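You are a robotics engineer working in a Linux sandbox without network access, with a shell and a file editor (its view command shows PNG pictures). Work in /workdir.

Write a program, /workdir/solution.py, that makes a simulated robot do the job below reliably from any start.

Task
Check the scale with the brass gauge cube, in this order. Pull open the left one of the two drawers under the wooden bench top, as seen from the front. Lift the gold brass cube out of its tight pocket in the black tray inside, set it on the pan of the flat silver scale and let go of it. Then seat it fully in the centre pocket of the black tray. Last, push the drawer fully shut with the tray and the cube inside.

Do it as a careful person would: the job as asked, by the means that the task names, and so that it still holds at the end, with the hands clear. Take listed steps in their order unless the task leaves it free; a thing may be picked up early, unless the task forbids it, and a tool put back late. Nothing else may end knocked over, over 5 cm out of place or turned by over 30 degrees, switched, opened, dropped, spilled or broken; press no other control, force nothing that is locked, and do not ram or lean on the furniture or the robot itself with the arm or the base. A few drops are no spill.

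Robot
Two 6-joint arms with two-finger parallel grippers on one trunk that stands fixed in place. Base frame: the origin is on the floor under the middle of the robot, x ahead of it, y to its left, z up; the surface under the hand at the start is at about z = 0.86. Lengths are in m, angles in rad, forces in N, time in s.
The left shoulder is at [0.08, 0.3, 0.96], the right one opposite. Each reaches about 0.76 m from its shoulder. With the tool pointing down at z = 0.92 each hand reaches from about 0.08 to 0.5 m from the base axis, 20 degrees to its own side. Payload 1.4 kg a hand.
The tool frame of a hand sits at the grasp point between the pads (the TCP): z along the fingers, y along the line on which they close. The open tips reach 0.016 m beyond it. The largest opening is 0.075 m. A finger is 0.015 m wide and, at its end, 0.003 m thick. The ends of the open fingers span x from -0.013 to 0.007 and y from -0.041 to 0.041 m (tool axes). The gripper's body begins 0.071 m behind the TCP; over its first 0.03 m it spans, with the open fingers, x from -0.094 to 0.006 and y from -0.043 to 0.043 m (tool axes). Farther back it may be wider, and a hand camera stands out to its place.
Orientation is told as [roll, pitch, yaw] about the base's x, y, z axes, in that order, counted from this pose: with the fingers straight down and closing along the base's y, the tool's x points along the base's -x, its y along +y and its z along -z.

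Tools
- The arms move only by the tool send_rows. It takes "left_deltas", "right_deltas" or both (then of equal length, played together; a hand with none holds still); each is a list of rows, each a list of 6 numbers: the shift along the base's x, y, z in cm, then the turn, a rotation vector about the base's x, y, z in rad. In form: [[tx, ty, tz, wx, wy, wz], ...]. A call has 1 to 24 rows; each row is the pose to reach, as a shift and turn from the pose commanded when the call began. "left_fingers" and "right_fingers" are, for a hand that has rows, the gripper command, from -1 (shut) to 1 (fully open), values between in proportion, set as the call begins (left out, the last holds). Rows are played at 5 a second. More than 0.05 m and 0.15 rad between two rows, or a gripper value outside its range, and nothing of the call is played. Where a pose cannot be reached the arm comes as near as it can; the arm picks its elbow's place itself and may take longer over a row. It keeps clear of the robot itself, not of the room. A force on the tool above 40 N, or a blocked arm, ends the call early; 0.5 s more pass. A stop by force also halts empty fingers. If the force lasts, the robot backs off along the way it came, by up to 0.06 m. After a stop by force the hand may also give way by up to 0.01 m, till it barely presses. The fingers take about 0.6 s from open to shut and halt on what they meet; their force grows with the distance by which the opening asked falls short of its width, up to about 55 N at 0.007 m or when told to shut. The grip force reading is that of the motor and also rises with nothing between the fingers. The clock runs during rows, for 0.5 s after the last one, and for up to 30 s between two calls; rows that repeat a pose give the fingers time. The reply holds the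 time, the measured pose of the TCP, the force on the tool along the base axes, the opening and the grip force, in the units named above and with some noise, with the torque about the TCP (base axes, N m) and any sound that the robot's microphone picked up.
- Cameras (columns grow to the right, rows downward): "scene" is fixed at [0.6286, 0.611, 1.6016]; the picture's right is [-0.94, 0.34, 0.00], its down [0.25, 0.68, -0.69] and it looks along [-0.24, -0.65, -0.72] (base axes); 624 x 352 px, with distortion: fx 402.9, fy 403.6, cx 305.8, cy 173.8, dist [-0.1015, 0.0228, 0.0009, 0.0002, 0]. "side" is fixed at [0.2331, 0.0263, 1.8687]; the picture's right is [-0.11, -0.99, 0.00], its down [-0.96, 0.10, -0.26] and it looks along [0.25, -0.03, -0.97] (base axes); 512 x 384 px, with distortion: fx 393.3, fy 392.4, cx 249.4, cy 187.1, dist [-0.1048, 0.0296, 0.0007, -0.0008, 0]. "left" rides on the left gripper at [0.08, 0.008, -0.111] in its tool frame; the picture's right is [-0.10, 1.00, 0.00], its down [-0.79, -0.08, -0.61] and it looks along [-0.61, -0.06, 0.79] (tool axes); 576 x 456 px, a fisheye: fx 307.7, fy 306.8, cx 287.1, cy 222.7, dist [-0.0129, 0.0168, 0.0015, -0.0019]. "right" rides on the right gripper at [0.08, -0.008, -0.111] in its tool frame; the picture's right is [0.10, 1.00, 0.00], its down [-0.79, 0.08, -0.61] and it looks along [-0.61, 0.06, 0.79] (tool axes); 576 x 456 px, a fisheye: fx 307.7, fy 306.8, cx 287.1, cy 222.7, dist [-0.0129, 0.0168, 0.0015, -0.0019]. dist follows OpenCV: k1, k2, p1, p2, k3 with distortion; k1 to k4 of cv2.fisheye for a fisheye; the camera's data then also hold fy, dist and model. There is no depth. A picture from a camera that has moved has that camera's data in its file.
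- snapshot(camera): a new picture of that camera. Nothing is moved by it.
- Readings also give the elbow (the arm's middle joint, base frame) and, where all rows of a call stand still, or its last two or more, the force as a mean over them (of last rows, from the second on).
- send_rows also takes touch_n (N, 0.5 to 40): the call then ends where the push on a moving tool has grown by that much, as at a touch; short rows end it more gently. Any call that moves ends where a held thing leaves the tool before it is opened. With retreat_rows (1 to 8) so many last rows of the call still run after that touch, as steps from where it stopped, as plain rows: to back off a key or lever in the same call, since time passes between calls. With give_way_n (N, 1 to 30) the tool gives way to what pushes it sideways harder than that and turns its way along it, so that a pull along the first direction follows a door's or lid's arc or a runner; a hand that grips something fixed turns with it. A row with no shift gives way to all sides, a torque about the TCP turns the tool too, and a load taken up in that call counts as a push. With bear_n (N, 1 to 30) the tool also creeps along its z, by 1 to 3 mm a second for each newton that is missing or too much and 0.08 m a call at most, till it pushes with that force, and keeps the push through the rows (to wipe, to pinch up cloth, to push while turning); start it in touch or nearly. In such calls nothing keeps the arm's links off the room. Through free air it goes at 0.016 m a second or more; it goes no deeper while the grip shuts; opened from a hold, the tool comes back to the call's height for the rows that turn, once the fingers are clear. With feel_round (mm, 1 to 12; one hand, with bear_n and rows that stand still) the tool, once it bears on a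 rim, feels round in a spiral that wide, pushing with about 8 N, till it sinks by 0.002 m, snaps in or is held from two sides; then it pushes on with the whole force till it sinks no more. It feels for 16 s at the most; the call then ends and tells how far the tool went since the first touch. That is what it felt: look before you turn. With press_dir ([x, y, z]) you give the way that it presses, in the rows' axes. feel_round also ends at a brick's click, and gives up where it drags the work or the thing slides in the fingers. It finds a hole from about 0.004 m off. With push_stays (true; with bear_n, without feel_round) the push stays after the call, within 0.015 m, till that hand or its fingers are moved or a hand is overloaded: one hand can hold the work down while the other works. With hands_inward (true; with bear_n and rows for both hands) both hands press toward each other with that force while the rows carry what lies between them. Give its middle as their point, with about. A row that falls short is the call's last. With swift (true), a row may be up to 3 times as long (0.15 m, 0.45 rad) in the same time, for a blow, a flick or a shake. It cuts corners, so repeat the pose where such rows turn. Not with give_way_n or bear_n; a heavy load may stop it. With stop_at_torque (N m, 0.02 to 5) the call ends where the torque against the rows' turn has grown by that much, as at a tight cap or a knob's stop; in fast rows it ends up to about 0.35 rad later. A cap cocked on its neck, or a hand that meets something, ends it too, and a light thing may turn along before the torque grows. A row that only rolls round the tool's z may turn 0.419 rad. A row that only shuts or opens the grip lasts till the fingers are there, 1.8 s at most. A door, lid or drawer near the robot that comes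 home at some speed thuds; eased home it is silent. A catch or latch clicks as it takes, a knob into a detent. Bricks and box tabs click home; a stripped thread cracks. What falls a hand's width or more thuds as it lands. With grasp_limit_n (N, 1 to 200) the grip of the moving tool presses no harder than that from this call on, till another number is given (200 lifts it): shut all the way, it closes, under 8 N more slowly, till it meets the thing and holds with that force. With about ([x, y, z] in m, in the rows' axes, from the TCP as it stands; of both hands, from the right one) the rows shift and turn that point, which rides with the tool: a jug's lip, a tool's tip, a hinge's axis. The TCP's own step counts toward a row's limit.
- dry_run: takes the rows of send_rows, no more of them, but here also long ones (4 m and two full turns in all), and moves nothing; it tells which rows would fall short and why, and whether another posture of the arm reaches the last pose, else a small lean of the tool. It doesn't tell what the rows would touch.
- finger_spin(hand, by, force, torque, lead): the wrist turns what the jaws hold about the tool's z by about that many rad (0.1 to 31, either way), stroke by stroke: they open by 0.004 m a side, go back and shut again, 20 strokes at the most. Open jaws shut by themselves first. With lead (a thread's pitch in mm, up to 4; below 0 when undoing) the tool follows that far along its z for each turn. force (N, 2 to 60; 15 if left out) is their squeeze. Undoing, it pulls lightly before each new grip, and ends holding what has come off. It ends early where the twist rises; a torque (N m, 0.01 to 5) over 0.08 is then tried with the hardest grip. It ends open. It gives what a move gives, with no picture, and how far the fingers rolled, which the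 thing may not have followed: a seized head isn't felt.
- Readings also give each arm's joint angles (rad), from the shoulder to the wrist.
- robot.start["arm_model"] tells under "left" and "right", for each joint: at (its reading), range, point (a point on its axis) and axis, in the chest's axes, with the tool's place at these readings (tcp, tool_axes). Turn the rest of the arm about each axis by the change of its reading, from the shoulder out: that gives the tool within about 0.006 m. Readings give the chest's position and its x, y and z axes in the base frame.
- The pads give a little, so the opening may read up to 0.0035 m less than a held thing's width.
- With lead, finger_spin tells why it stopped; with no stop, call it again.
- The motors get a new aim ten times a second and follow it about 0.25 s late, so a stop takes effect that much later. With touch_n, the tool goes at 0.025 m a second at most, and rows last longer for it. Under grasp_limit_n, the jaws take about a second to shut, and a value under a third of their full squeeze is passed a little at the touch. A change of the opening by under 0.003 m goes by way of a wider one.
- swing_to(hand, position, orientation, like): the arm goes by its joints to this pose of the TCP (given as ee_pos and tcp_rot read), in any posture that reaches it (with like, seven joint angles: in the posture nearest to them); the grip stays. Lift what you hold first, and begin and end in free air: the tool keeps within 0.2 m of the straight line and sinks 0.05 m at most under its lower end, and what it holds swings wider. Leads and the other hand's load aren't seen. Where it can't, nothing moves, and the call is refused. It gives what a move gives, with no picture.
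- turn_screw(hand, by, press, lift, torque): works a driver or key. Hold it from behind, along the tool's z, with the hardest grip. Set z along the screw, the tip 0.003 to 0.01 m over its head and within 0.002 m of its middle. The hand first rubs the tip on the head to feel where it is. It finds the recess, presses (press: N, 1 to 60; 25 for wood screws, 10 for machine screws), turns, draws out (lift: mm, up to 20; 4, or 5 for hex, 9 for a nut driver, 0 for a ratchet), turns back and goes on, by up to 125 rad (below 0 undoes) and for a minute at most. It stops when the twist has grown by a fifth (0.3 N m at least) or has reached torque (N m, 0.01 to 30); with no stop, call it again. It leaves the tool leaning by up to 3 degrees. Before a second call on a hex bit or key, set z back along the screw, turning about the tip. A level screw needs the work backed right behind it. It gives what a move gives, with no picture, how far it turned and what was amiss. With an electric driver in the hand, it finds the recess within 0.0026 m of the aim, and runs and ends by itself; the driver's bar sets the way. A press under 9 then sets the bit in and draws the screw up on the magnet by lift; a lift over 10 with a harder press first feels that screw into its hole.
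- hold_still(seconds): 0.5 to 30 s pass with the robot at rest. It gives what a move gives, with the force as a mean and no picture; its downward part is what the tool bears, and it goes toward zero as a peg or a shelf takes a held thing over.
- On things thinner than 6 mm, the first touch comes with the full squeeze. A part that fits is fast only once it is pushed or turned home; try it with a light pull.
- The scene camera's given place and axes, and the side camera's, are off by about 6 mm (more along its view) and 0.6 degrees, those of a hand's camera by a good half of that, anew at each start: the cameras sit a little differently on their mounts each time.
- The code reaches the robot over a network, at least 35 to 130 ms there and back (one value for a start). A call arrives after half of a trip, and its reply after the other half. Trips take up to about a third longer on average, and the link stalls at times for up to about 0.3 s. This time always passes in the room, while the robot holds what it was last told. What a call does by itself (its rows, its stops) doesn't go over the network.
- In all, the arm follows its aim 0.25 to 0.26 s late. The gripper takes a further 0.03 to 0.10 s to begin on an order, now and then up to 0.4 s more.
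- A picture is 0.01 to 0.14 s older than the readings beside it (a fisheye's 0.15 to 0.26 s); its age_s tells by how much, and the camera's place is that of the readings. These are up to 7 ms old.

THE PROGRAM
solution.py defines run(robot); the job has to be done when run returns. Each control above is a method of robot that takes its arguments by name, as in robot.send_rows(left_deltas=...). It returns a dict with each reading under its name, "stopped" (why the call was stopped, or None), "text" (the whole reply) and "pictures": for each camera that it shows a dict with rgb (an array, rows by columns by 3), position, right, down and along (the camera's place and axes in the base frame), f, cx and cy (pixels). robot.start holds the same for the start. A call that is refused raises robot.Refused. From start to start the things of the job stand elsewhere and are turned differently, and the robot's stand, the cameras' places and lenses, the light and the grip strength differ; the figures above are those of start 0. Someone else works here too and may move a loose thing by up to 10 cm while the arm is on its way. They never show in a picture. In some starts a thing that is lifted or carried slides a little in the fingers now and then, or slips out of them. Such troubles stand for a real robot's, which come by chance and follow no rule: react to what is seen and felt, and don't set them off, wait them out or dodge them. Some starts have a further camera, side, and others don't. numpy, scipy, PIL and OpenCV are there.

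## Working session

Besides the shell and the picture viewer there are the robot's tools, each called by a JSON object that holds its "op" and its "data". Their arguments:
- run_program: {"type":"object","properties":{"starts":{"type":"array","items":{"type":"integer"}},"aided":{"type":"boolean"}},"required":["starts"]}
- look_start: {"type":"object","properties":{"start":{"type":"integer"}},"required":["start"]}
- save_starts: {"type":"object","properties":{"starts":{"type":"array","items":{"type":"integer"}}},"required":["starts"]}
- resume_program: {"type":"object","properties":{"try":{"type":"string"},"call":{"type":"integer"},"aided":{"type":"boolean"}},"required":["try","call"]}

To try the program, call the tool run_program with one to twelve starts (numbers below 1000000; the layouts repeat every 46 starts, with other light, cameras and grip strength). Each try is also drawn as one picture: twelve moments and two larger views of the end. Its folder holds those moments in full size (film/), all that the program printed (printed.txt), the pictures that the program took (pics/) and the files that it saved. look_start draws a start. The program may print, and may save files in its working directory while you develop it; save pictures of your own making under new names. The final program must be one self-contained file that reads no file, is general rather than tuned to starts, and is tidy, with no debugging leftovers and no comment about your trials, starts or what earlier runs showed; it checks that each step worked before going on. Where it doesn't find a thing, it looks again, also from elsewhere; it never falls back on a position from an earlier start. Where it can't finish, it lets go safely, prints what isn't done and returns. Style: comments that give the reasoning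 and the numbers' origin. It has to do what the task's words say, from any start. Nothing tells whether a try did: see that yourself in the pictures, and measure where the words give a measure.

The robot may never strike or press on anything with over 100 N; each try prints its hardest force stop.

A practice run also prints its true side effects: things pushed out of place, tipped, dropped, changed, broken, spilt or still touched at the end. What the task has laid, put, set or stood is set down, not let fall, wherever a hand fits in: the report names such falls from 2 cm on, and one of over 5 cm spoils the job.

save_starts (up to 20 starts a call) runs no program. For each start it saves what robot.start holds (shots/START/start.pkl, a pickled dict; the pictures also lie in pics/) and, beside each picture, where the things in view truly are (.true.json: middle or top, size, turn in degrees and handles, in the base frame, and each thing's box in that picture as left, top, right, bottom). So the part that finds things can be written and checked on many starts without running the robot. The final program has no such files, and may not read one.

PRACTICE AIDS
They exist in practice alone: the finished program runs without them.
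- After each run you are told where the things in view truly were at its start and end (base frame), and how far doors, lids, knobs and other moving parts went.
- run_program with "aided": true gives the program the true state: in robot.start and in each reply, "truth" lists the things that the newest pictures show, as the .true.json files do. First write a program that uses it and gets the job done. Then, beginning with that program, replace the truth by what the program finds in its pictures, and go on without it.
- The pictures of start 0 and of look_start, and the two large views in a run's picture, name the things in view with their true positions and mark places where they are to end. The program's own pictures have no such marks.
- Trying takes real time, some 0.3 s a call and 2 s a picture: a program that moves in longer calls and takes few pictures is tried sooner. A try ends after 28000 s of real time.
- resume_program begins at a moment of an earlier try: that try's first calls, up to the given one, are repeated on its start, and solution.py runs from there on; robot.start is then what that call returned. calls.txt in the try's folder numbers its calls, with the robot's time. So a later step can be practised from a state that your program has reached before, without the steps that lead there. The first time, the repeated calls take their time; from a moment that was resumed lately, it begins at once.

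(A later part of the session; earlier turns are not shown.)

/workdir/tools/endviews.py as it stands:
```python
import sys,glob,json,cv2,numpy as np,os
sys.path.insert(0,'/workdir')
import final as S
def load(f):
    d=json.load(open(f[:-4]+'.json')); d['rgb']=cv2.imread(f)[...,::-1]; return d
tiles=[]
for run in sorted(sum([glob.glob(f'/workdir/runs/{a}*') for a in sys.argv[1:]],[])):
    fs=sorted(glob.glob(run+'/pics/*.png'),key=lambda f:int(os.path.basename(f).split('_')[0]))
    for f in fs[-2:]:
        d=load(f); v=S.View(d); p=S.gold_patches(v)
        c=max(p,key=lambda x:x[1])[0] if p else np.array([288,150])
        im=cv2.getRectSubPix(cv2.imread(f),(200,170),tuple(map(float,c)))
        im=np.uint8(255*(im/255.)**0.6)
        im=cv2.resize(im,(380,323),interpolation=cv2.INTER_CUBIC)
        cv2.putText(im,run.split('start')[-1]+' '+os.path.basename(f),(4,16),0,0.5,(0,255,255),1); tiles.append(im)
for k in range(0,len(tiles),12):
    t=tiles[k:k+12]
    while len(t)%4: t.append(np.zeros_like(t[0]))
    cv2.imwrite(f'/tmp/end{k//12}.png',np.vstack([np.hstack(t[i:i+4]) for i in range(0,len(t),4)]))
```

View /tmp/pan0.png

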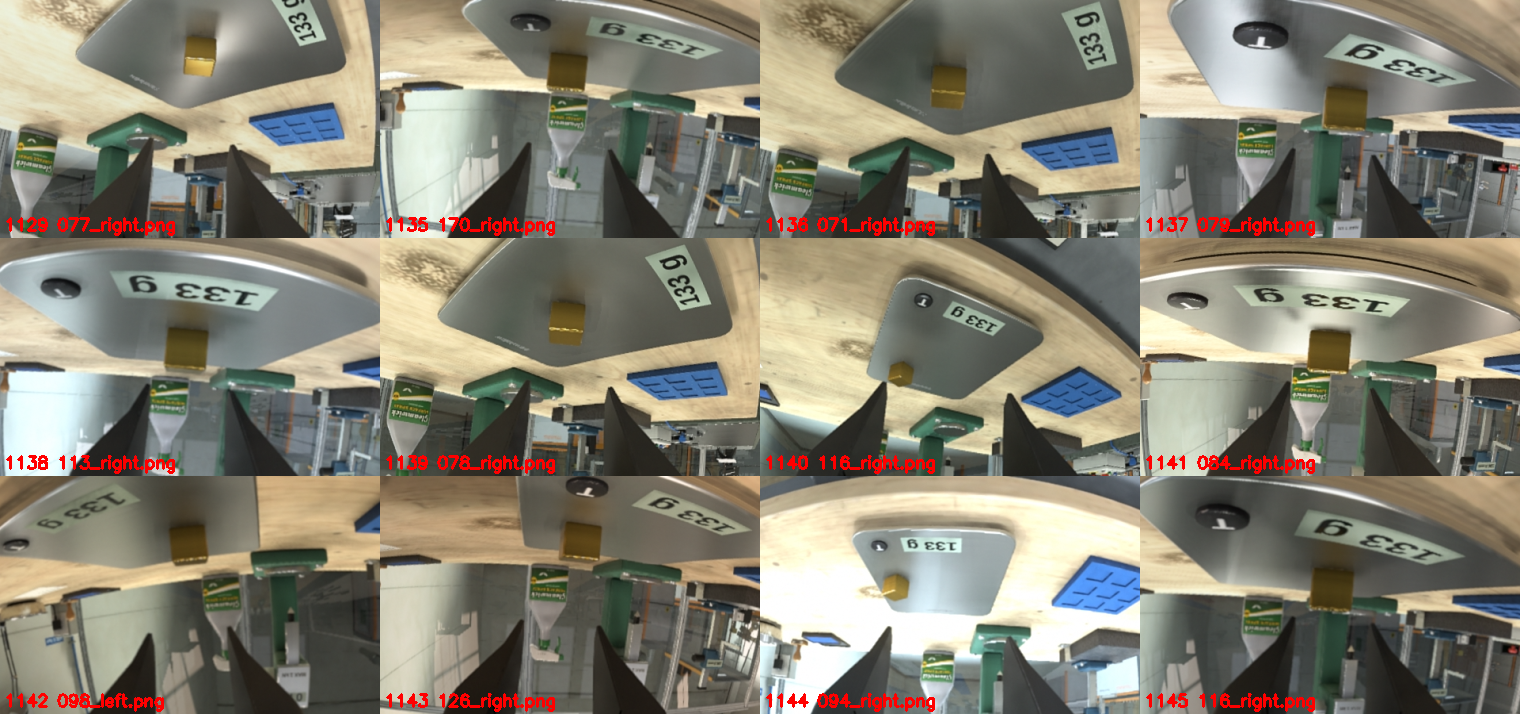

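View /tmp/end0.png

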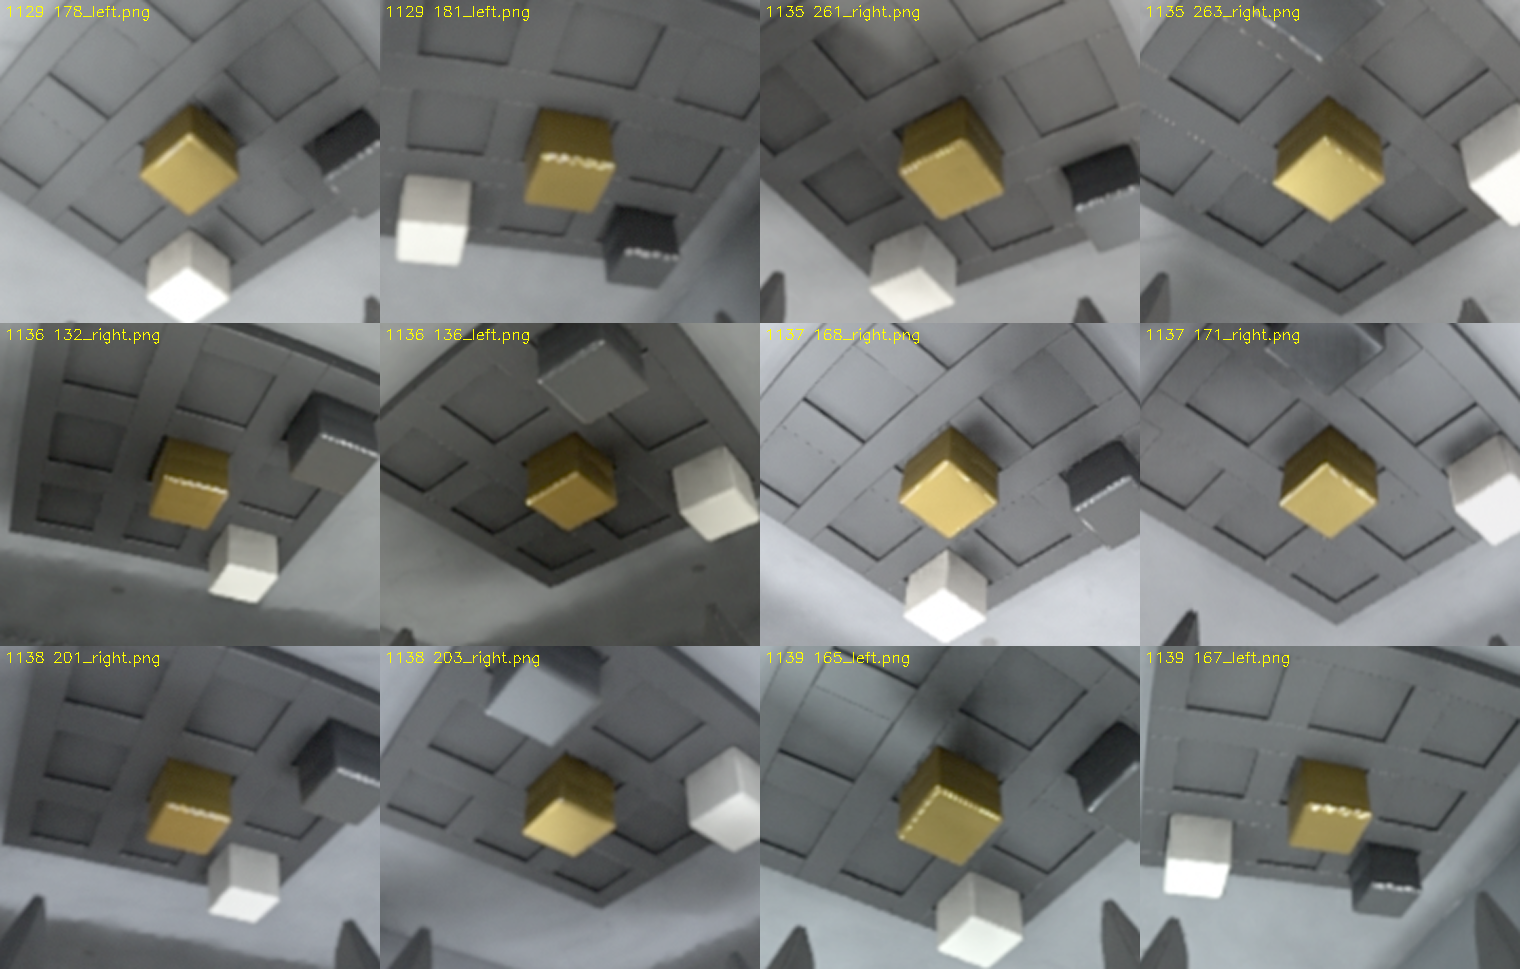

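View /tmp/end1.png

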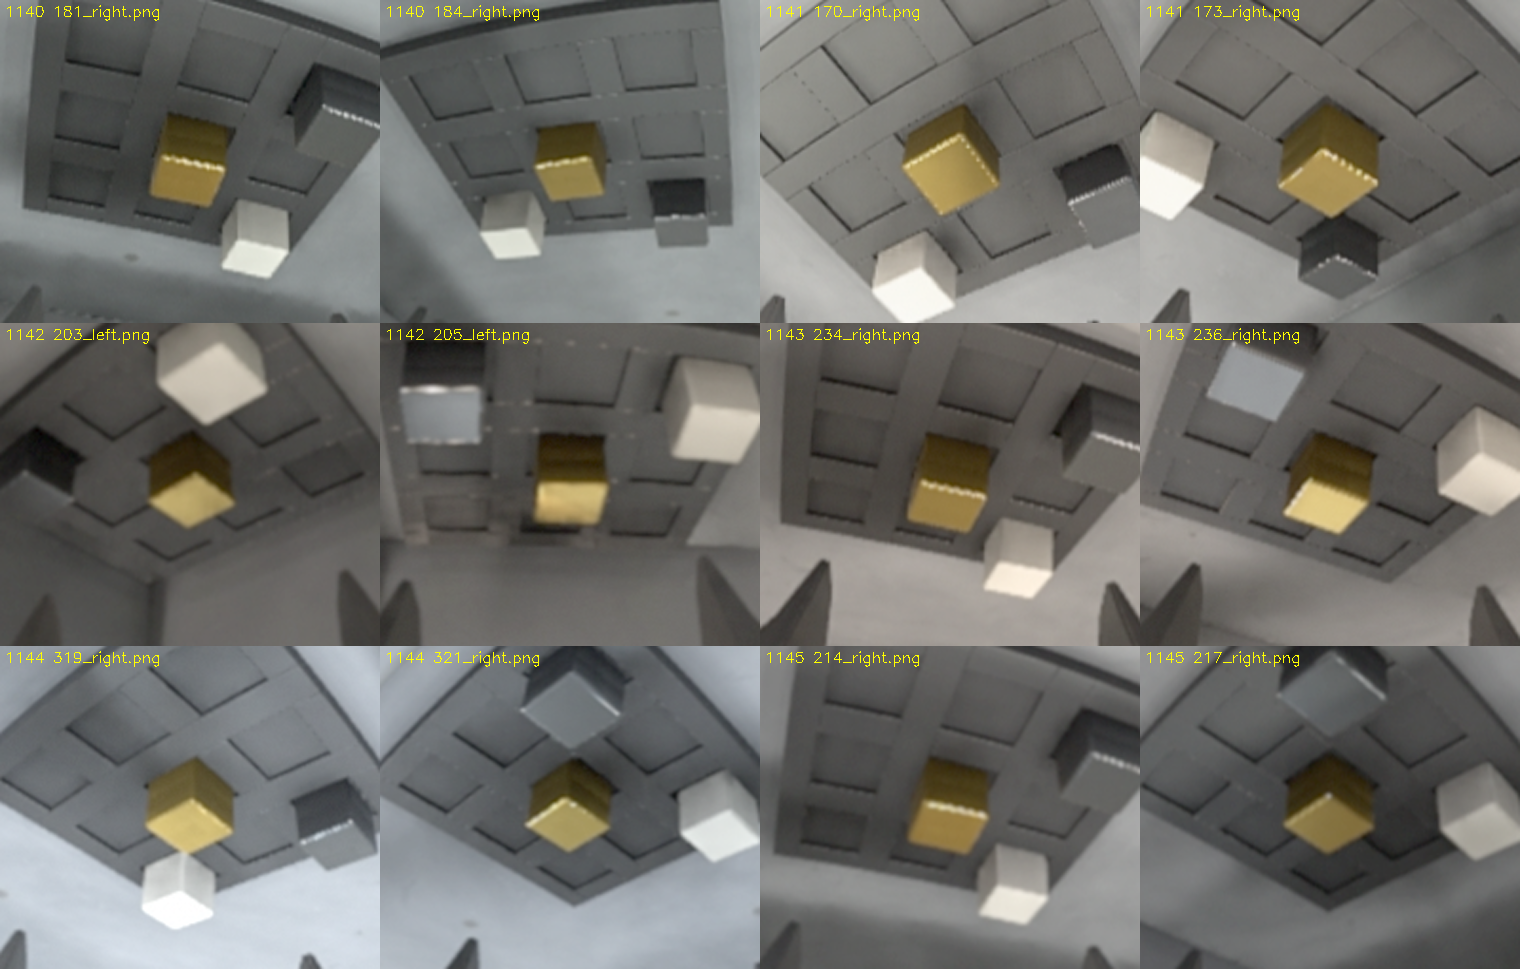

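{"op": "run_program", "data": {"starts": [1146,1147,1148,1149,1150,1151,1152,1153,1154,1155,1156,1157]}}

```text
start 1146: the program ran to its end; ended at 200 s after 123 calls; force stops 0; side effects: none; picture: runs/069_start1146/film.png
truly, at the start (base frame, m): left inspection bench drawer middle [0.851, -0.167, 0.737], slid to 0.0 (shut 0.0, open 0.445); parts scale pan top [0.684, -0.26, 0.878], turned -135.0 degrees; parts scale tare button middle [0.572, -0.226, 0.879], slid to -0.0 (shut 0.0, open 0.002); hand brush middle [0.318, -0.502, 0.899], turned -132.0 degrees; parts scale middle [0.672, -0.247, 0.869], turned -135.0 degrees
truly, at the end (base frame, m): left inspection bench drawer middle [0.851, -0.167, 0.737], slid to -0.0 (shut 0.0, open 0.445); parts scale pan top [0.684, -0.26, 0.878], turned -135.0 degrees; hand brush middle [0.318, -0.502, 0.899], turned -132.0 degrees; inspection card middle [0.537, -0.636, 0.86], turned -131.0 degrees
truly, parts that move: left inspection bench drawer slides from 0 (shut) to 445 (open) mm: 0 at the start, 0 to 423.4 on the way, -0 at the end; parts scale tare button slides from 0 (shut) to 2 (open) mm: -0 at the start, -0 to -0 on the way, -0 at the end; right inspection bench drawer slides from 0 (shut) to 445 (open) mm: 0 at the start, 0 to 0 on the way, 0 at the end; press ram slides from 0 (shut) to 38 (open) mm: -0 at the start, -0 to -0 on the way, -0 at the end; press lever turns from 0 (shut) to 90 (open) degrees: -0 at the start, -0 to -0 on the way, -0 at the end
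Done: open the left drawer.
Done: set the cube on the scale.
Done: seat the cube in the centre pocket.
Done: shut the drawer.

start 1147: the program ran to its end; ended at 313 s after 219 calls; force stops 0; side effects: none; picture: runs/069_start1147/film.png
truly, at the start (base frame, m): left inspection bench drawer middle [0.819, -0.016, 0.737], slid to 0.0 (shut 0.0, open 0.445); parts scale pan top [0.768, -0.2, 0.878], turned -90.0 degrees
truly, at the end (base frame, m): left inspection bench drawer middle [0.819, -0.016, 0.737], slid to -0.0 (shut 0.0, open 0.445); parts scale pan top [0.768, -0.2, 0.878], turned -90.0 degrees
truly, parts that move: left inspection bench drawer slides from 0 (shut) to 445 (open) mm: 0 at the start, 0 to 375.5 on the way, -0 at the end; parts scale tare button slides from 0 (shut) to 2 (open) mm: -0 at the start, -0 to -0 on the way, -0 at the end; press ram slides from 0 (shut) to 38 (open) mm: -0 at the start, -0 to -0 on the way, -0 at the end; press lever turns from 0 (shut) to 90 (open) degrees: -0 at the start, -0 to -0 on the way, -0 at the end
Done: open the left drawer.
Setback: the cube's place has turned out to be beyond reach.
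Done: set the cube on the scale.
Setback: the cube has slipped out of the fingers.
Done: seat the cube in the centre pocket.
Done: shut the drawer.

start 1148: the program ran to its end; ended at 245 s after 163 calls; force stops 0; side effects: none; picture: runs/069_start1148/film.png
truly, at the start (base frame, m): left inspection bench drawer middle [0.851, -0.167, 0.737], slid to 0.0 (shut 0.0, open 0.445); parts scale pan top [0.684, -0.26, 0.878], turned -135.0 degrees; parts scale tare button middle [0.572, -0.226, 0.879], slid to -0.0 (shut 0.0, open 0.002); hand brush middle [0.318, -0.502, 0.899], turned -132.0 degrees
truly, at the end (base frame, m): left inspection bench drawer middle [0.851, -0.167, 0.737], slid to -0.0 (shut 0.0, open 0.445); parts scale pan top [0.684, -0.26, 0.878], turned -135.0 degrees; hand brush middle [0.318, -0.502, 0.899], turned -132.0 degrees; inspection card middle [0.537, -0.636, 0.86], turned -131.0 degrees
truly, parts that move: left inspection bench drawer slides from 0 (shut) to 445 (open) mm: 0 at the start, 0 to 424.3 on the way, -0 at the end; parts scale tare button slides from 0 (shut) to 2 (open) mm: -0 at the start, -0 to -0 on the way, -0 at the end; right inspection bench drawer slides from 0 (shut) to 445 (open) mm: 0 at the start, 0 to 0 on the way, 0 at the end; press ram slides from 0 (shut) to 38 (open) mm: -0 at the start, -0 to -0 on the way, -0 at the end; press lever turns from 0 (shut) to 90 (open) degrees: -0 at the start, -0 to -0 on the way, -0 at the end
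Done: open the left drawer.
Setback: the cube has slipped out of the fingers.
Setback: the cube has slipped out of the fingers.
Done: set the cube on the scale.
Done: seat the cube in the centre pocket.
Done: shut the drawer.

start 1149: the program ran to its end; ended at 229 s after 155 calls; force stops 0; side effects: none; picture: runs/069_start1149/film.png
truly, at the start (base frame, m): left inspection bench drawer middle [0.819, -0.016, 0.737], slid to 0.0 (shut 0.0, open 0.445); parts scale pan top [0.768, -0.2, 0.878], turned -90.0 degrees
truly, at the end (base frame, m): left inspection bench drawer middle [0.819, -0.016, 0.737], slid to -0.0 (shut 0.0, open 0.445); parts scale pan top [0.768, -0.2, 0.878], turned -90.0 degrees
truly, parts that move: left inspection bench drawer slides from 0 (shut) to 445 (open) mm: 0 at the start, 0 to 374.2 on the way, -0 at the end; press ram slides from 0 (shut) to 38 (open) mm: -0 at the start, -0 to -0 on the way, -0 at the end; parts scale tare button slides from 0 (shut) to 2 (open) mm: -0 at the start, -0 to -0 on the way, -0 at the end; press lever turns from 0 (shut) to 90 (open) degrees: -0 at the start, -0 to -0 on the way, -0 at the end
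Done: open the left drawer.
Done: set the cube on the scale.
Done: seat the cube in the centre pocket.
Done: shut the drawer.

start 1150: the program ran to its end; ended at 195 s after 119 calls; force stops 2, the hardest at 40 N; side effects: none; picture: runs/069_start1150/film.png
truly, at the start (base frame, m): left inspection bench drawer middle [0.851, -0.167, 0.737], slid to 0.0 (shut 0.0, open 0.445); parts scale pan top [0.684, -0.26, 0.878], turned -135.0 degrees; parts scale tare button middle [0.572, -0.226, 0.879], slid to -0.0 (shut 0.0, open 0.002); hand brush middle [0.318, -0.502, 0.899], turned -132.0 degrees
truly, at the end (base frame, m): left inspection bench drawer middle [0.851, -0.167, 0.737], slid to -0.0 (shut 0.0, open 0.445); parts scale pan top [0.684, -0.26, 0.878], turned -135.0 degrees; hand brush middle [0.318, -0.502, 0.899], turned -132.0 degrees; inspection card middle [0.537, -0.636, 0.86], turned -131.0 degrees; right inspection bench drawer middle [0.35, -0.667, 0.737], slid to 0.0 (shut 0.0, open 0.445)
truly, parts that move: left inspection bench drawer slides from 0 (shut) to 445 (open) mm: 0 at the start, 0 to 427.6 on the way, -0 at the end; parts scale tare button slides from 0 (shut) to 2 (open) mm: -0 at the start, -0 to -0 on the way, -0 at the end; right inspection bench drawer slides from 0 (shut) to 445 (open) mm: 0 at the start, 0 to 0 on the way, 0 at the end; press ram slides from 0 (shut) to 38 (open) mm: -0 at the start, -0 to -0 on the way, -0 at the end; press lever turns from 0 (shut) to 90 (open) degrees: -0 at the start, -0 to -0 on the way, -0 at the end
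Done: open the left drawer.
Done: set the cube on the scale.
Done: seat the cube in the centre pocket.
Done: shut the drawer.

start 1151: the program ran to its end; ended at 317 s after 203 calls; force stops 0; side effects: none; picture: runs/069_start1151/film.png
truly, at the start (base frame, m): left inspection bench drawer middle [0.869, 0.034, 0.737], slid to 0.0 (shut 0.0, open 0.445); parts scale pan top [0.818, -0.15, 0.878], turned -90.0 degrees; parts scale tare button middle [0.714, -0.205, 0.879], slid to -0.0 (shut 0.0, open 0.002)
truly, at the end (base frame, m): left inspection bench drawer middle [0.869, 0.034, 0.737], slid to -0.0 (shut 0.0, open 0.445); brass cube middle [0.826, -0.089, 0.727], turned -93.0 degrees; parts scale pan top [0.818, -0.15, 0.878], turned -90.0 degrees; black sample tray middle centre pocket top [0.827, -0.09, 0.715], turned -93.0 degrees
truly, parts that move: left inspection bench drawer slides from 0 (shut) to 445 (open) mm: 0 at the start, 0 to 420.8 on the way, -0 at the end; parts scale tare button slides from 0 (shut) to 2 (open) mm: -0 at the start, -0 to -0 on the way, -0 at the end; press ram slides from 0 (shut) to 38 (open) mm: -0 at the start, -0 to -0 on the way, -0 at the end
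Done: open the left drawer.
Done: set the cube on the scale.
Done: seat the cube in the centre pocket.
Done: shut the drawer.

start 1152: the program ran to its end; ended at 272 s after 171 calls; force stops 0; side effects: none; picture: runs/069_start1152/film.png
truly, at the start (base frame, m): left inspection bench drawer middle [0.78, -0.308, 0.737], slid to 0.0 (shut 0.0, open 0.445); parts scale pan top [0.614, -0.402, 0.878], turned -135.0 degrees; parts scale tare button middle [0.501, -0.367, 0.879], slid to -0.0 (shut 0.0, open 0.002); parts scale middle [0.601, -0.389, 0.869], turned -135.0 degrees; hand brush middle [0.247, -0.644, 0.899], turned -132.0 degrees
truly, at the end (base frame, m): left inspection bench drawer middle [0.78, -0.308, 0.737], slid to -0.0 (shut 0.0, open 0.445); parts scale pan top [0.614, -0.402, 0.878], turned -135.0 degrees; hand brush middle [0.247, -0.644, 0.899], turned -132.0 degrees; parts scale tare button middle [0.501, -0.367, 0.879], slid to -0.0 (shut 0.0, open 0.002); parts scale middle [0.601, -0.389, 0.869], turned -135.0 degrees
truly, parts that move: left inspection bench drawer slides from 0 (shut) to 445 (open) mm: 0 at the start, 0 to 380.1 on the way, -0 at the end; parts scale tare button slides from 0 (shut) to 2 (open) mm: -0 at the start, -0 to -0 on the way, -0 at the end; press ram slides from 0 (shut) to 38 (open) mm: -0 at the start, -0 to -0 on the way, -0 at the end; press lever turns from 0 (shut) to 90 (open) degrees: -0 at the start, -0 to -0 on the way, -0 at the end
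Done: open the left drawer.
Done: set the cube on the scale.
Done: seat the cube in the centre pocket.
Done: shut the drawer.

start 1153: the program ran to its end; ended at 270 s after 165 calls; force stops 0; side effects: none; picture: runs/069_start1153/film.png
truly, at the start (base frame, m): left inspection bench drawer middle [0.819, -0.016, 0.737], slid to 0.0 (shut 0.0, open 0.445); parts scale pan top [0.768, -0.2, 0.878], turned -90.0 degrees; parts scale tare button middle [0.664, -0.255, 0.879], slid to -0.0 (shut 0.0, open 0.002)
truly, at the end (base frame, m): left inspection bench drawer middle [0.819, -0.016, 0.737], slid to -0.0 (shut 0.0, open 0.445); brass cube middle [0.802, -0.042, 0.727], turned -178.0 degrees; parts scale pan top [0.768, -0.2, 0.878], turned -90.0 degrees; black sample tray middle centre pocket top [0.801, -0.044, 0.715], turned -88.0 degrees
truly, parts that move: left inspection bench drawer slides from 0 (shut) to 445 (open) mm: 0 at the start, 0 to 365.2 on the way, -0 at the end; parts scale tare button slides from 0 (shut) to 2 (open) mm: -0 at the start, -0 to -0 on the way, -0 at the end; press ram slides from 0 (shut) to 38 (open) mm: -0 at the start, -0 to -0 on the way, -0 at the end; press lever turns from 0 (shut) to 90 (open) degrees: -0 at the start, -0 to -0 on the way, -0 at the end; right inspection bench drawer slides from 0 (shut) to 445 (open) mm: 0 at the start, 0 to 0 on the way, 0 at the end
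Done: open the left drawer.
Done: set the cube on the scale.
Done: seat the cube in the centre pocket.
Done: shut the drawer.

start 1154: the program ran to its end; ended at 219 s after 138 calls; force stops 0; side effects: none; picture: runs/069_start1154/film.png
truly, at the start (base frame, m): left inspection bench drawer middle [0.78, -0.237, 0.737], slid to 0.0 (shut 0.0, open 0.445); parts scale pan top [0.614, -0.331, 0.878], turned -135.0 degrees; hand brush middle [0.247, -0.573, 0.899], turned -132.0 degrees; parts scale tare button middle [0.501, -0.296, 0.879], slid to -0.0 (shut 0.0, open 0.002); inspection card middle [0.467, -0.707, 0.86], turned -131.0 degrees; right inspection bench drawer middle [0.28, -0.738, 0.737], slid to 0.0 (shut 0.0, open 0.445); parts scale middle [0.601, -0.318, 0.869], turned -135.0 degrees; reject dish middle [0.396, -0.863, 0.881], turned -135.0 degrees
truly, at the end (base frame, m): left inspection bench drawer middle [0.78, -0.237, 0.737], slid to -0.0 (shut 0.0, open 0.445); brass cube middle [0.709, -0.265, 0.727], turned -135.0 degrees; parts scale pan top [0.614, -0.331, 0.878], turned -135.0 degrees; black sample tray middle centre pocket top [0.709, -0.266, 0.715], turned -136.0 degrees; hand brush middle [0.247, -0.573, 0.899], turned -132.0 degrees; parts scale tare button middle [0.501, -0.296, 0.879], slid to -0.0 (shut 0.0, open 0.002); inspection card middle [0.467, -0.707, 0.86], turned -131.0 degrees; parts scale middle [0.601, -0.318, 0.869], turned -135.0 degrees
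truly, parts that move: left inspection bench drawer slides from 0 (shut) to 445 (open) mm: 0 at the start, 0 to 363.6 on the way, -0 at the end; parts scale tare button slides from 0 (shut) to 2 (open) mm: -0 at the start, -0 to -0 on the way, -0 at the end; right inspection bench drawer slides from 0 (shut) to 445 (open) mm: 0 at the start, 0 to 0 on the way, 0 at the end; press ram slides from 0 (shut) to 38 (open) mm: -0 at the start, -0 to -0 on the way, -0 at the end; press lever turns from 0 (shut) to 90 (open) degrees: -0 at the start, -0 to -0 on the way, -0 at the end
Done: open the left drawer.
Setback: the cube has slipped out of the fingers.
Done: set the cube on the scale.
Done: seat the cube in the centre pocket.
Done: shut the drawer.

start 1155: the program ran to its end; ended at 299 s after 206 calls; force stops 0; side effects: none; picture: runs/069_start1155/film.png
truly, at the start (base frame, m): left inspection bench drawer middle [0.869, 0.034, 0.737], slid to 0.0 (shut 0.0, open 0.445); parts scale pan top [0.818, -0.15, 0.878], turned -90.0 degrees
truly, at the end (base frame, m): left inspection bench drawer middle [0.869, 0.034, 0.737], slid to -0.0 (shut 0.0, open 0.445); brass cube middle [0.909, -0.104, 0.727], turned 4.0 degrees; parts scale pan top [0.818, -0.15, 0.878], turned -90.0 degrees
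truly, parts that move: left inspection bench drawer slides from 0 (shut) to 445 (open) mm: 0 at the start, 0 to 411 on the way, -0 at the end; parts scale tare button slides from 0 (shut) to 2 (open) mm: -0 at the start, -0 to -0 on the way, -0 at the end; press ram slides from 0 (shut) to 38 (open) mm: -0 at the start, -0 to -0 on the way, -0 at the end; press lever turns from 0 (shut) to 90 (open) degrees: -0 at the start, -0 to -0 on the way, -0 at the end; right inspection bench drawer slides from 0 (shut) to 445 (open) mm: 0 at the start, 0 to 0 on the way, 0 at the end
Done: open the left drawer.
Done: set the cube on the scale.
Done: seat the cube in the centre pocket.
Done: shut the drawer.

start 1156: the program ran to its end; ended at 249 s after 165 calls; force stops 0; side effects: none; picture: runs/069_start1156/film.png
truly, at the start (base frame, m): left inspection bench drawer middle [0.869, 0.034, 0.737], slid to 0.0 (shut 0.0, open 0.445); parts scale pan top [0.818, -0.15, 0.878], turned -90.0 degrees
truly, at the end (base frame, m): left inspection bench drawer middle [0.869, 0.034, 0.737], slid to -0.0 (shut 0.0, open 0.445); parts scale pan top [0.818, -0.15, 0.878], turned -90.0 degrees
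truly, parts that move: left inspection bench drawer slides from 0 (shut) to 445 (open) mm: 0 at the start, 0 to 427.8 on the way, -0 at the end; parts scale tare button slides from 0 (shut) to 2 (open) mm: -0 at the start, -0 to -0 on the way, -0 at the end; press ram slides from 0 (shut) to 38 (open) mm: -0 at the start, -0 to -0 on the way, -0 at the end
Done: open the left drawer.
Done: set the cube on the scale.
Done: seat the cube in the centre pocket.
Done: shut the drawer.

start 1157: the program ran to its end; ended at 237 s after 150 calls; force stops 0; side effects: none; picture: runs/069_start1157/film.png
truly, at the start (base frame, m): left inspection bench drawer middle [0.869, 0.334, 0.737], slid to 0.0 (shut 0.0, open 0.445); parts scale pan top [0.818, 0.15, 0.878], turned -90.0 degrees; hand brush middle [0.73, -0.28, 0.899], turned -87.0 degrees
truly, at the end (base frame, m): left inspection bench drawer middle [0.869, 0.334, 0.737], slid to -0.0 (shut 0.0, open 0.445); brass cube middle [0.97, 0.184, 0.727], turned 0.0 degrees; parts scale pan top [0.818, 0.15, 0.878], turned -90.0 degrees
truly, parts that move: left inspection bench drawer slides from 0 (shut) to 445 (open) mm: 0 at the start, 0 to 418.4 on the way, -0 at the end; parts scale tare button slides from 0 (shut) to 2 (open) mm: -0 at the start, -0 to -0 on the way, -0 at the end; press ram slides from 0 (shut) to 38 (open) mm: -0 at the start, -0 to -0 on the way, -0 at the end; press lever turns from 0 (shut) to 90 (open) degrees: -0 at the start, -0 to -0 on the way, -0 at the end
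Done: open the left drawer.
Done: set the cube on the scale.
Done: seat the cube in the centre pocket.
Done: shut the drawer.
```

{"op": "run_program", "data": {"starts": [1158,1159,1160,1161,1162,1163,1164,1165,1166,1167,1168,1169]}}

```text
start 1158: the program ran to its end; ended at 246 s after 164 calls; force stops 0; side effects: none; picture: runs/070_start1158/film.png
truly, at the start (base frame, m): left inspection bench drawer middle [0.869, 0.034, 0.737], slid to 0.0 (shut 0.0, open 0.445); parts scale pan top [0.818, -0.15, 0.878], turned -90.0 degrees; parts scale tare button middle [0.714, -0.205, 0.879], slid to -0.0 (shut 0.0, open 0.002)
truly, at the end (base frame, m): left inspection bench drawer middle [0.869, 0.034, 0.737], slid to -0.0 (shut 0.0, open 0.445); parts scale pan top [0.818, -0.15, 0.878], turned -90.0 degrees
truly, parts that move: left inspection bench drawer slides from 0 (shut) to 445 (open) mm: 0 at the start, 0 to 422.8 on the way, -0 at the end; parts scale tare button slides from 0 (shut) to 2 (open) mm: -0 at the start, -0 to -0 on the way, -0 at the end; press ram slides from 0 (shut) to 38 (open) mm: -0 at the start, -0 to -0 on the way, -0 at the end; right inspection bench drawer slides from 0 (shut) to 445 (open) mm: 0 at the start, 0 to 0 on the way, 0 at the end
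Done: open the left drawer.
Done: set the cube on the scale.
Done: seat the cube in the centre pocket.
Done: shut the drawer.

start 1159: the program ran to its end; ended at 198 s after 121 calls; force stops 0; side effects: none; picture: runs/070_start1159/film.png
truly, at the start (base frame, m): left inspection bench drawer middle [0.851, -0.167, 0.737], slid to 0.0 (shut 0.0, open 0.445); parts scale pan top [0.684, -0.26, 0.878], turned -135.0 degrees; parts scale tare button middle [0.572, -0.226, 0.879], slid to -0.0 (shut 0.0, open 0.002); hand brush middle [0.318, -0.502, 0.899], turned -132.0 degrees
truly, at the end (base frame, m): left inspection bench drawer middle [0.851, -0.167, 0.737], slid to -0.0 (shut 0.0, open 0.445); parts scale pan top [0.684, -0.26, 0.878], turned -135.0 degrees; hand brush middle [0.318, -0.502, 0.899], turned -132.0 degrees; inspection card middle [0.537, -0.636, 0.86], turned -131.0 degrees
truly, parts that move: left inspection bench drawer slides from 0 (shut) to 445 (open) mm: 0 at the start, 0 to 428.9 on the way, -0 at the end; parts scale tare button slides from 0 (shut) to 2 (open) mm: -0 at the start, -0 to -0 on the way, -0 at the end; right inspection bench drawer slides from 0 (shut) to 445 (open) mm: 0 at the start, 0 to 0 on the way, 0 at the end; press ram slides from 0 (shut) to 38 (open) mm: -0 at the start, -0 to -0 on the way, -0 at the end; press lever turns from 0 (shut) to 90 (open) degrees: -0 at the start, -0 to -0 on the way, -0 at the end
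Done: open the left drawer.
Done: set the cube on the scale.
Done: seat the cube in the centre pocket.
Done: shut the drawer.

start 1160: the program ran to its end; ended at 248 s after 162 calls; force stops 0; side effects: none; picture: runs/070_start1160/film.png
truly, at the start (base frame, m): left inspection bench drawer middle [0.819, 0.084, 0.737], slid to 0.0 (shut 0.0, open 0.445); parts scale pan top [0.768, -0.1, 0.878], turned -90.0 degrees; parts scale tare button middle [0.664, -0.155, 0.879], slid to -0.0 (shut 0.0, open 0.002); hand brush middle [0.68, -0.53, 0.899], turned -87.0 degrees; parts scale middle [0.75, -0.1, 0.869], turned -90.0 degrees
truly, at the end (base frame, m): left inspection bench drawer middle [0.819, 0.084, 0.737], slid to -0.0 (shut 0.0, open 0.445); brass cube middle [0.796, 0.058, 0.727], turned 88.0 degrees; parts scale pan top [0.768, -0.1, 0.878], turned -90.0 degrees; black sample tray middle centre pocket top [0.797, 0.059, 0.715], turned -90.0 degrees
truly, parts that move: left inspection bench drawer slides from 0 (shut) to 445 (open) mm: 0 at the start, 0 to 354.9 on the way, -0 at the end; parts scale tare button slides from 0 (shut) to 2 (open) mm: -0 at the start, -0 to -0 on the way, -0 at the end; press ram slides from 0 (shut) to 38 (open) mm: -0 at the start, -0 to -0 on the way, -0 at the end
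Done: open the left drawer.
Done: set the cube on the scale.
Done: seat the cube in the centre pocket.
Done: shut the drawer.

start 1161: the program ran to its end; ended at 386 s after 238 calls; force stops 0; side effects: none; picture: runs/070_start1161/film.png
truly, at the start (base frame, m): left inspection bench drawer middle [0.819, 0.184, 0.737], slid to 0.0 (shut 0.0, open 0.445); parts scale pan top [0.768, 0.0, 0.878], turned -90.0 degrees; hand brush middle [0.68, -0.43, 0.899], turned -87.0 degrees; parts scale tare button middle [0.664, -0.055, 0.879], slid to -0.0 (shut 0.0, open 0.002)
truly, at the end (base frame, m): left inspection bench drawer middle [0.819, 0.184, 0.737], slid to -0.0 (shut 0.0, open 0.445); brass cube middle [0.903, 0.036, 0.727], turned -91.0 degrees; parts scale pan top [0.768, 0.0, 0.878], turned -90.0 degrees
truly, parts that move: left inspection bench drawer slides from 0 (shut) to 445 (open) mm: 0 at the start, 0 to 428.7 on the way, -0 at the end; parts scale tare button slides from 0 (shut) to 2 (open) mm: -0 at the start, -0 to -0 on the way, -0 at the end; press ram slides from 0 (shut) to 38 (open) mm: -0 at the start, -0 to -0 on the way, -0 at the end; press lever turns from 0 (shut) to 90 (open) degrees: -0 at the start, -0 to -0 on the way, -0 at the end
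Done: open the left drawer.
Setback: the fingers did not close squarely on the cube.
Done: set the cube on the scale.
Done: seat the cube in the centre pocket.
Done: shut the drawer.

start 1162: the program ran to its end; ended at 225 s after 130 calls; force stops 0; side effects: none; picture: runs/070_start1162/film.png
truly, at the start (base frame, m): left inspection bench drawer middle [0.851, -0.167, 0.737], slid to 0.0 (shut 0.0, open 0.445); parts scale pan top [0.684, -0.26, 0.878], turned -135.0 degrees; parts scale tare button middle [0.572, -0.226, 0.879], slid to -0.0 (shut 0.0, open 0.002); hand brush middle [0.318, -0.502, 0.899], turned -132.0 degrees; parts scale middle [0.672, -0.247, 0.869], turned -135.0 degrees; inspection card middle [0.537, -0.636, 0.86], turned -131.0 degrees; right inspection bench drawer middle [0.35, -0.667, 0.737], slid to 0.0 (shut 0.0, open 0.445)
truly, at the end (base frame, m): left inspection bench drawer middle [0.851, -0.167, 0.737], slid to -0.0 (shut 0.0, open 0.445); brass cube middle [0.663, -0.316, 0.727], turned -133.0 degrees; parts scale pan top [0.684, -0.26, 0.878], turned -135.0 degrees; black sample tray middle centre pocket top [0.664, -0.316, 0.715], turned -135.0 degrees; hand brush middle [0.318, -0.502, 0.899], turned -132.0 degrees; inspection card middle [0.537, -0.636, 0.86], turned -131.0 degrees; right inspection bench drawer middle [0.35, -0.667, 0.737], slid to 0.0 (shut 0.0, open 0.445); microfibre cloth middle [0.131, -0.812, 0.863]
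truly, parts that move: left inspection bench drawer slides from 0 (shut) to 445 (open) mm: 0 at the start, 0 to 420.4 on the way, -0 at the end; parts scale tare button slides from 0 (shut) to 2 (open) mm: -0 at the start, -0 to -0 on the way, -0 at the end; right inspection bench drawer slides from 0 (shut) to 445 (open) mm: 0 at the start, 0 to 0 on the way, 0 at the end; press ram slides from 0 (shut) to 38 (open) mm: -0 at the start, -0 to -0 on the way, -0 at the end; press lever turns from 0 (shut) to 90 (open) degrees: -0 at the start, -0 to -0 on the way, -0 at the end
Done: open the left drawer.
Done: set the cube on the scale.
Done: seat the cube in the centre pocket.
Done: shut the drawer.

start 1163: the program ran to its end; ended at 357 s after 226 calls; force stops 0; side effects: none; picture: runs/070_start1163/film.png
truly, at the start (base frame, m): left inspection bench drawer middle [0.869, 0.034, 0.737], slid to 0.0 (shut 0.0, open 0.445); parts scale pan top [0.818, -0.15, 0.878], turned -90.0 degrees
truly, at the end (base frame, m): left inspection bench drawer middle [0.869, 0.034, 0.737], slid to -0.0 (shut 0.0, open 0.445); brass cube middle [0.908, -0.11, 0.727], turned -87.0 degrees; parts scale pan top [0.818, -0.15, 0.878], turned -90.0 degrees
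truly, parts that move: left inspection bench drawer slides from 0 (shut) to 445 (open) mm: 0 at the start, 0 to 444.2 on the way, -0 at the end; parts scale tare button slides from 0 (shut) to 2 (open) mm: -0 at the start, -0 to -0 on the way, -0 at the end; press ram slides from 0 (shut) to 38 (open) mm: -0 at the start, -0 to -0 on the way, -0 at the end; press lever turns from 0 (shut) to 90 (open) degrees: -0 at the start, -0 to -0 on the way, -0 at the end; right inspection bench drawer slides from 0 (shut) to 445 (open) mm: 0 at the start, 0 to 0 on the way, 0 at the end
Done: open the left drawer.
Setback: the cube is not where it was.
Done: set the cube on the scale.
Setback: no grip on the cube is within reach.
Done: seat the cube in the centre pocket.
Done: shut the drawer.

start 1164: the program ran to its end; ended at 323 s after 206 calls; force stops 0; side effects: none; picture: runs/070_start1164/film.png
truly, at the start (base frame, m): left inspection bench drawer middle [0.851, -0.096, 0.737], slid to 0.0 (shut 0.0, open 0.445); parts scale pan top [0.684, -0.19, 0.878], turned -135.0 degrees; parts scale tare button middle [0.572, -0.155, 0.879], slid to -0.0 (shut 0.0, open 0.002); parts scale middle [0.672, -0.177, 0.869], turned -135.0 degrees; hand brush middle [0.318, -0.432, 0.899], turned -132.0 degrees; inspection card middle [0.537, -0.566, 0.86], turned -131.0 degrees; right inspection bench drawer middle [0.35, -0.596, 0.737], slid to 0.0 (shut 0.0, open 0.445); reject dish middle [0.467, -0.721, 0.881], turned -135.0 degrees; ink pad middle [0.679, -0.707, 0.868], turned -135.0 degrees
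truly, at the end (base frame, m): left inspection bench drawer middle [0.851, -0.096, 0.737], slid to -0.0 (shut 0.0, open 0.445); brass cube middle [0.822, -0.075, 0.727], turned 133.0 degrees; parts scale pan top [0.684, -0.19, 0.878], turned -135.0 degrees; hand brush middle [0.318, -0.432, 0.899], turned -132.0 degrees; microfibre cloth middle [0.131, -0.741, 0.863]; inspection card middle [0.537, -0.566, 0.86], turned -131.0 degrees; right inspection bench drawer middle [0.35, -0.596, 0.737], slid to 0.0 (shut 0.0, open 0.445); reject dish middle [0.467, -0.721, 0.881], turned -135.0 degrees
truly, parts that move: left inspection bench drawer slides from 0 (shut) to 445 (open) mm: 0 at the start, 0 to 424.2 on the way, -0 at the end; parts scale tare button slides from 0 (shut) to 2 (open) mm: -0 at the start, -0 to -0 on the way, -0 at the end; right inspection bench drawer slides from 0 (shut) to 445 (open) mm: 0 at the start, 0 to 0 on the way, 0 at the end; press ram slides from 0 (shut) to 38 (open) mm: -0 at the start, -0 to -0 on the way, -0 at the end; press lever turns from 0 (shut) to 90 (open) degrees: -0 at the start, -0 to -0 on the way, -0 at the end
Done: open the left drawer.
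Setback: the tray has been moved.
Done: set the cube on the scale.
Setback: the tray has been moved.
Setback: the tray has been moved.
Done: seat the cube in the centre pocket.
Done: shut the drawer.

start 1165: the program ran to its end; ended at 321 s after 211 calls; force stops 0; side effects: none; picture: runs/070_start1165/film.png
truly, at the start (base frame, m): left inspection bench drawer middle [0.886, -0.131, 0.737], slid to 0.0 (shut 0.0, open 0.445); parts scale pan top [0.72, -0.225, 0.878], turned -135.0 degrees; hand brush middle [0.353, -0.467, 0.899], turned -132.0 degrees; parts scale tare button middle [0.607, -0.19, 0.879], slid to -0.0 (shut 0.0, open 0.002); right inspection bench drawer middle [0.386, -0.632, 0.737], slid to 0.0 (shut 0.0, open 0.445); inspection card middle [0.573, -0.601, 0.86], turned -131.0 degrees; parts scale middle [0.707, -0.212, 0.869], turned -135.0 degrees
truly, at the end (base frame, m): left inspection bench drawer middle [0.886, -0.131, 0.737], slid to -0.0 (shut 0.0, open 0.445); brass cube middle [0.882, -0.328, 0.727], turned 134.0 degrees; parts scale pan top [0.72, -0.225, 0.878], turned -135.0 degrees; hand brush middle [0.353, -0.467, 0.899], turned -132.0 degrees; microfibre cloth middle [0.166, -0.777, 0.863]; right inspection bench drawer middle [0.386, -0.632, 0.737], slid to 0.0 (shut 0.0, open 0.445); inspection card middle [0.573, -0.601, 0.86], turned -131.0 degrees
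truly, parts that move: left inspection bench drawer slides from 0 (shut) to 445 (open) mm: 0 at the start, 0 to 445 on the way, -0 at the end; parts scale tare button slides from 0 (shut) to 2 (open) mm: -0 at the start, -0 to -0 on the way, -0 at the end; right inspection bench drawer slides from 0 (shut) to 445 (open) mm: 0 at the start, 0 to 0 on the way, 0 at the end; press ram slides from 0 (shut) to 38 (open) mm: -0 at the start, -0 to -0 on the way, -0 at the end; press lever turns from 0 (shut) to 90 (open) degrees: -0 at the start, -0 to -0 on the way, -0 at the end
Done: open the left drawer.
Setback: the cube has slipped out of the fingers.
Done: set the cube on the scale.
Done: seat the cube in the centre pocket.
Done: shut the drawer.

start 1166: the program ran to its end; ended at 359 s after 217 calls; force stops 0; side effects: none; picture: runs/070_start1166/film.png
truly, at the start (base frame, m): left inspection bench drawer middle [0.819, 0.184, 0.737], slid to 0.0 (shut 0.0, open 0.445); parts scale pan top [0.768, 0.0, 0.878], turned -90.0 degrees; hand brush middle [0.68, -0.43, 0.899], turned -87.0 degrees; parts scale tare button middle [0.664, -0.055, 0.879], slid to -0.0 (shut 0.0, open 0.002)
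truly, at the end (base frame, m): left inspection bench drawer middle [0.819, 0.184, 0.737], slid to -0.0 (shut 0.0, open 0.445); brass cube middle [0.913, 0.039, 0.727], turned -92.0 degrees; parts scale pan top [0.768, 0.0, 0.878], turned -90.0 degrees
truly, parts that move: left inspection bench drawer slides from 0 (shut) to 445 (open) mm: 0 at the start, 0 to 436.3 on the way, -0 at the end; parts scale tare button slides from 0 (shut) to 2 (open) mm: -0 at the start, -0 to -0 on the way, -0 at the end; press ram slides from 0 (shut) to 38 (open) mm: -0 at the start, -0 to -0 on the way, -0 at the end; press lever turns from 0 (shut) to 90 (open) degrees: -0 at the start, -0 to -0 on the way, -0 at the end
Done: open the left drawer.
Done: set the cube on the scale.
Done: seat the cube in the centre pocket.
Done: shut the drawer.

start 1167: the program ran to its end; ended at 295 s after 193 calls; force stops 0; side effects: none; picture: runs/070_start1167/film.png
truly, at the start (base frame, m): left inspection bench drawer middle [0.869, 0.034, 0.737], slid to 0.0 (shut 0.0, open 0.445); parts scale pan top [0.818, -0.15, 0.878], turned -90.0 degrees; parts scale tare button middle [0.714, -0.205, 0.879], slid to -0.0 (shut 0.0, open 0.002)
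truly, at the end (base frame, m): left inspection bench drawer middle [0.869, 0.034, 0.737], slid to -0.0 (shut 0.0, open 0.445); brass cube middle [0.819, -0.113, 0.727], turned -1.0 degrees; parts scale pan top [0.818, -0.15, 0.878], turned -90.0 degrees
truly, parts that move: left inspection bench drawer slides from 0 (shut) to 445 (open) mm: 0 at the start, 0 to 411.6 on the way, -0 at the end; parts scale tare button slides from 0 (shut) to 2 (open) mm: -0 at the start, -0 to -0 on the way, -0 at the end; press ram slides from 0 (shut) to 38 (open) mm: -0 at the start, -0 to -0 on the way, -0 at the end
Done: open the left drawer.
Done: set the cube on the scale.
Done: seat the cube in the centre pocket.
Done: shut the drawer.

start 1168: the program ran to its end; ended at 254 s after 159 calls; force stops 0; side effects: none; picture: runs/070_start1168/film.png
truly, at the start (base frame, m): left inspection bench drawer middle [0.816, -0.131, 0.737], slid to 0.0 (shut 0.0, open 0.445); parts scale pan top [0.649, -0.225, 0.878], turned -135.0 degrees; parts scale tare button middle [0.537, -0.19, 0.879], slid to -0.0 (shut 0.0, open 0.002); hand brush middle [0.283, -0.467, 0.899], turned -132.0 degrees; parts scale middle [0.636, -0.212, 0.869], turned -135.0 degrees; inspection card middle [0.502, -0.601, 0.86], turned -131.0 degrees; right inspection bench drawer middle [0.315, -0.632, 0.737], slid to 0.0 (shut 0.0, open 0.445)
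truly, at the end (base frame, m): left inspection bench drawer middle [0.816, -0.131, 0.737], slid to -0.0 (shut 0.0, open 0.445); brass cube middle [0.754, -0.153, 0.727], turned -45.0 degrees; parts scale pan top [0.649, -0.225, 0.878], turned -135.0 degrees; hand brush middle [0.283, -0.467, 0.899], turned -132.0 degrees; inspection card middle [0.502, -0.601, 0.86], turned -131.0 degrees; right inspection bench drawer middle [0.315, -0.632, 0.737], slid to 0.0 (shut 0.0, open 0.445); reject dish middle [0.431, -0.757, 0.881], turned -135.0 degrees; microfibre cloth middle [0.096, -0.777, 0.863]; parts scale tare button middle [0.537, -0.19, 0.879], slid to -0.0 (shut 0.0, open 0.002)
truly, parts that move: left inspection bench drawer slides from 0 (shut) to 445 (open) mm: 0 at the start, 0 to 405.8 on the way, -0 at the end; parts scale tare button slides from 0 (shut) to 2 (open) mm: -0 at the start, -0 to -0 on the way, -0 at the end; right inspection bench drawer slides from 0 (shut) to 445 (open) mm: 0 at the start, 0 to 0 on the way, 0 at the end; press ram slides from 0 (shut) to 38 (open) mm: -0 at the start, -0 to -0 on the way, -0 at the end; press lever turns from 0 (shut) to 90 (open) degrees: -0 at the start, -0 to -0 on the way, -0 at the end
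Done: open the left drawer.
Done: set the cube on the scale.
Setback: the cube is not where it was.
Done: seat the cube in the centre pocket.
Done: shut the drawer.

start 1169: the program ran to its end; ended at 231 s after 138 calls; force stops 0; side effects: none; picture: runs/070_start1169/film.png
truly, at the start (base frame, m): left inspection bench drawer middle [0.819, -0.016, 0.737], slid to 0.0 (shut 0.0, open 0.445); parts scale pan top [0.768, -0.2, 0.878], turned -90.0 degrees; parts scale tare button middle [0.664, -0.255, 0.879], slid to -0.0 (shut 0.0, open 0.002)
truly, at the end (base frame, m): left inspection bench drawer middle [0.819, -0.016, 0.737], slid to -0.0 (shut 0.0, open 0.445); brass cube middle [0.796, -0.253, 0.727], turned 90.0 degrees; parts scale pan top [0.768, -0.2, 0.878], turned -90.0 degrees
truly, parts that move: left inspection bench drawer slides from 0 (shut) to 445 (open) mm: 0 at the start, 0 to 362.3 on the way, -0 at the end; parts scale tare button slides from 0 (shut) to 2 (open) mm: -0 at the start, -0 to -0 on the way, -0 at the end; press ram slides from 0 (shut) to 38 (open) mm: -0 at the start, -0 to -0 on the way, -0 at the end; press lever turns from 0 (shut) to 90 (open) degrees: -0 at the start, -0 to -0 on the way, -0 at the end
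Done: open the left drawer.
Done: set the cube on the scale.
Setback: the cube has slipped out of the fingers.
Done: seat the cube in the centre pocket.
Done: shut the drawer.
```

```bash
cd /workdir && for r in 069 070; do python3 tools/panviews.py ${r}_ ; python3 tools/endviews.py ${r}_; cp /tmp/pan0.png /tmp/p$r.png; cp /tmp/end0.png /tmp/a$r.png; cp /tmp/end1.png /tmp/b$r.png; done; python3 -c "
import cv2,numpy as np
r=lambda f:cv2.imread('/tmp/'+f+'.png')
cv2.imwrite('/tmp/pans.png',cv2.resize(np.vstack([r('p069'),r('p070')]),None,fx=.8,fy=.8,interpolation=cv2.INTER_AREA))
cv2.imwrite('/tmp/ends.png',cv2.resize(np.vstack([np.hstack([r('a069'),r('b069')]),np.hstack([r('a070'),r('b070')])]),None,fx=.6,fy=.6,interpolation=cv2.INTER_AREA))
"
```

```text
(no output)
```

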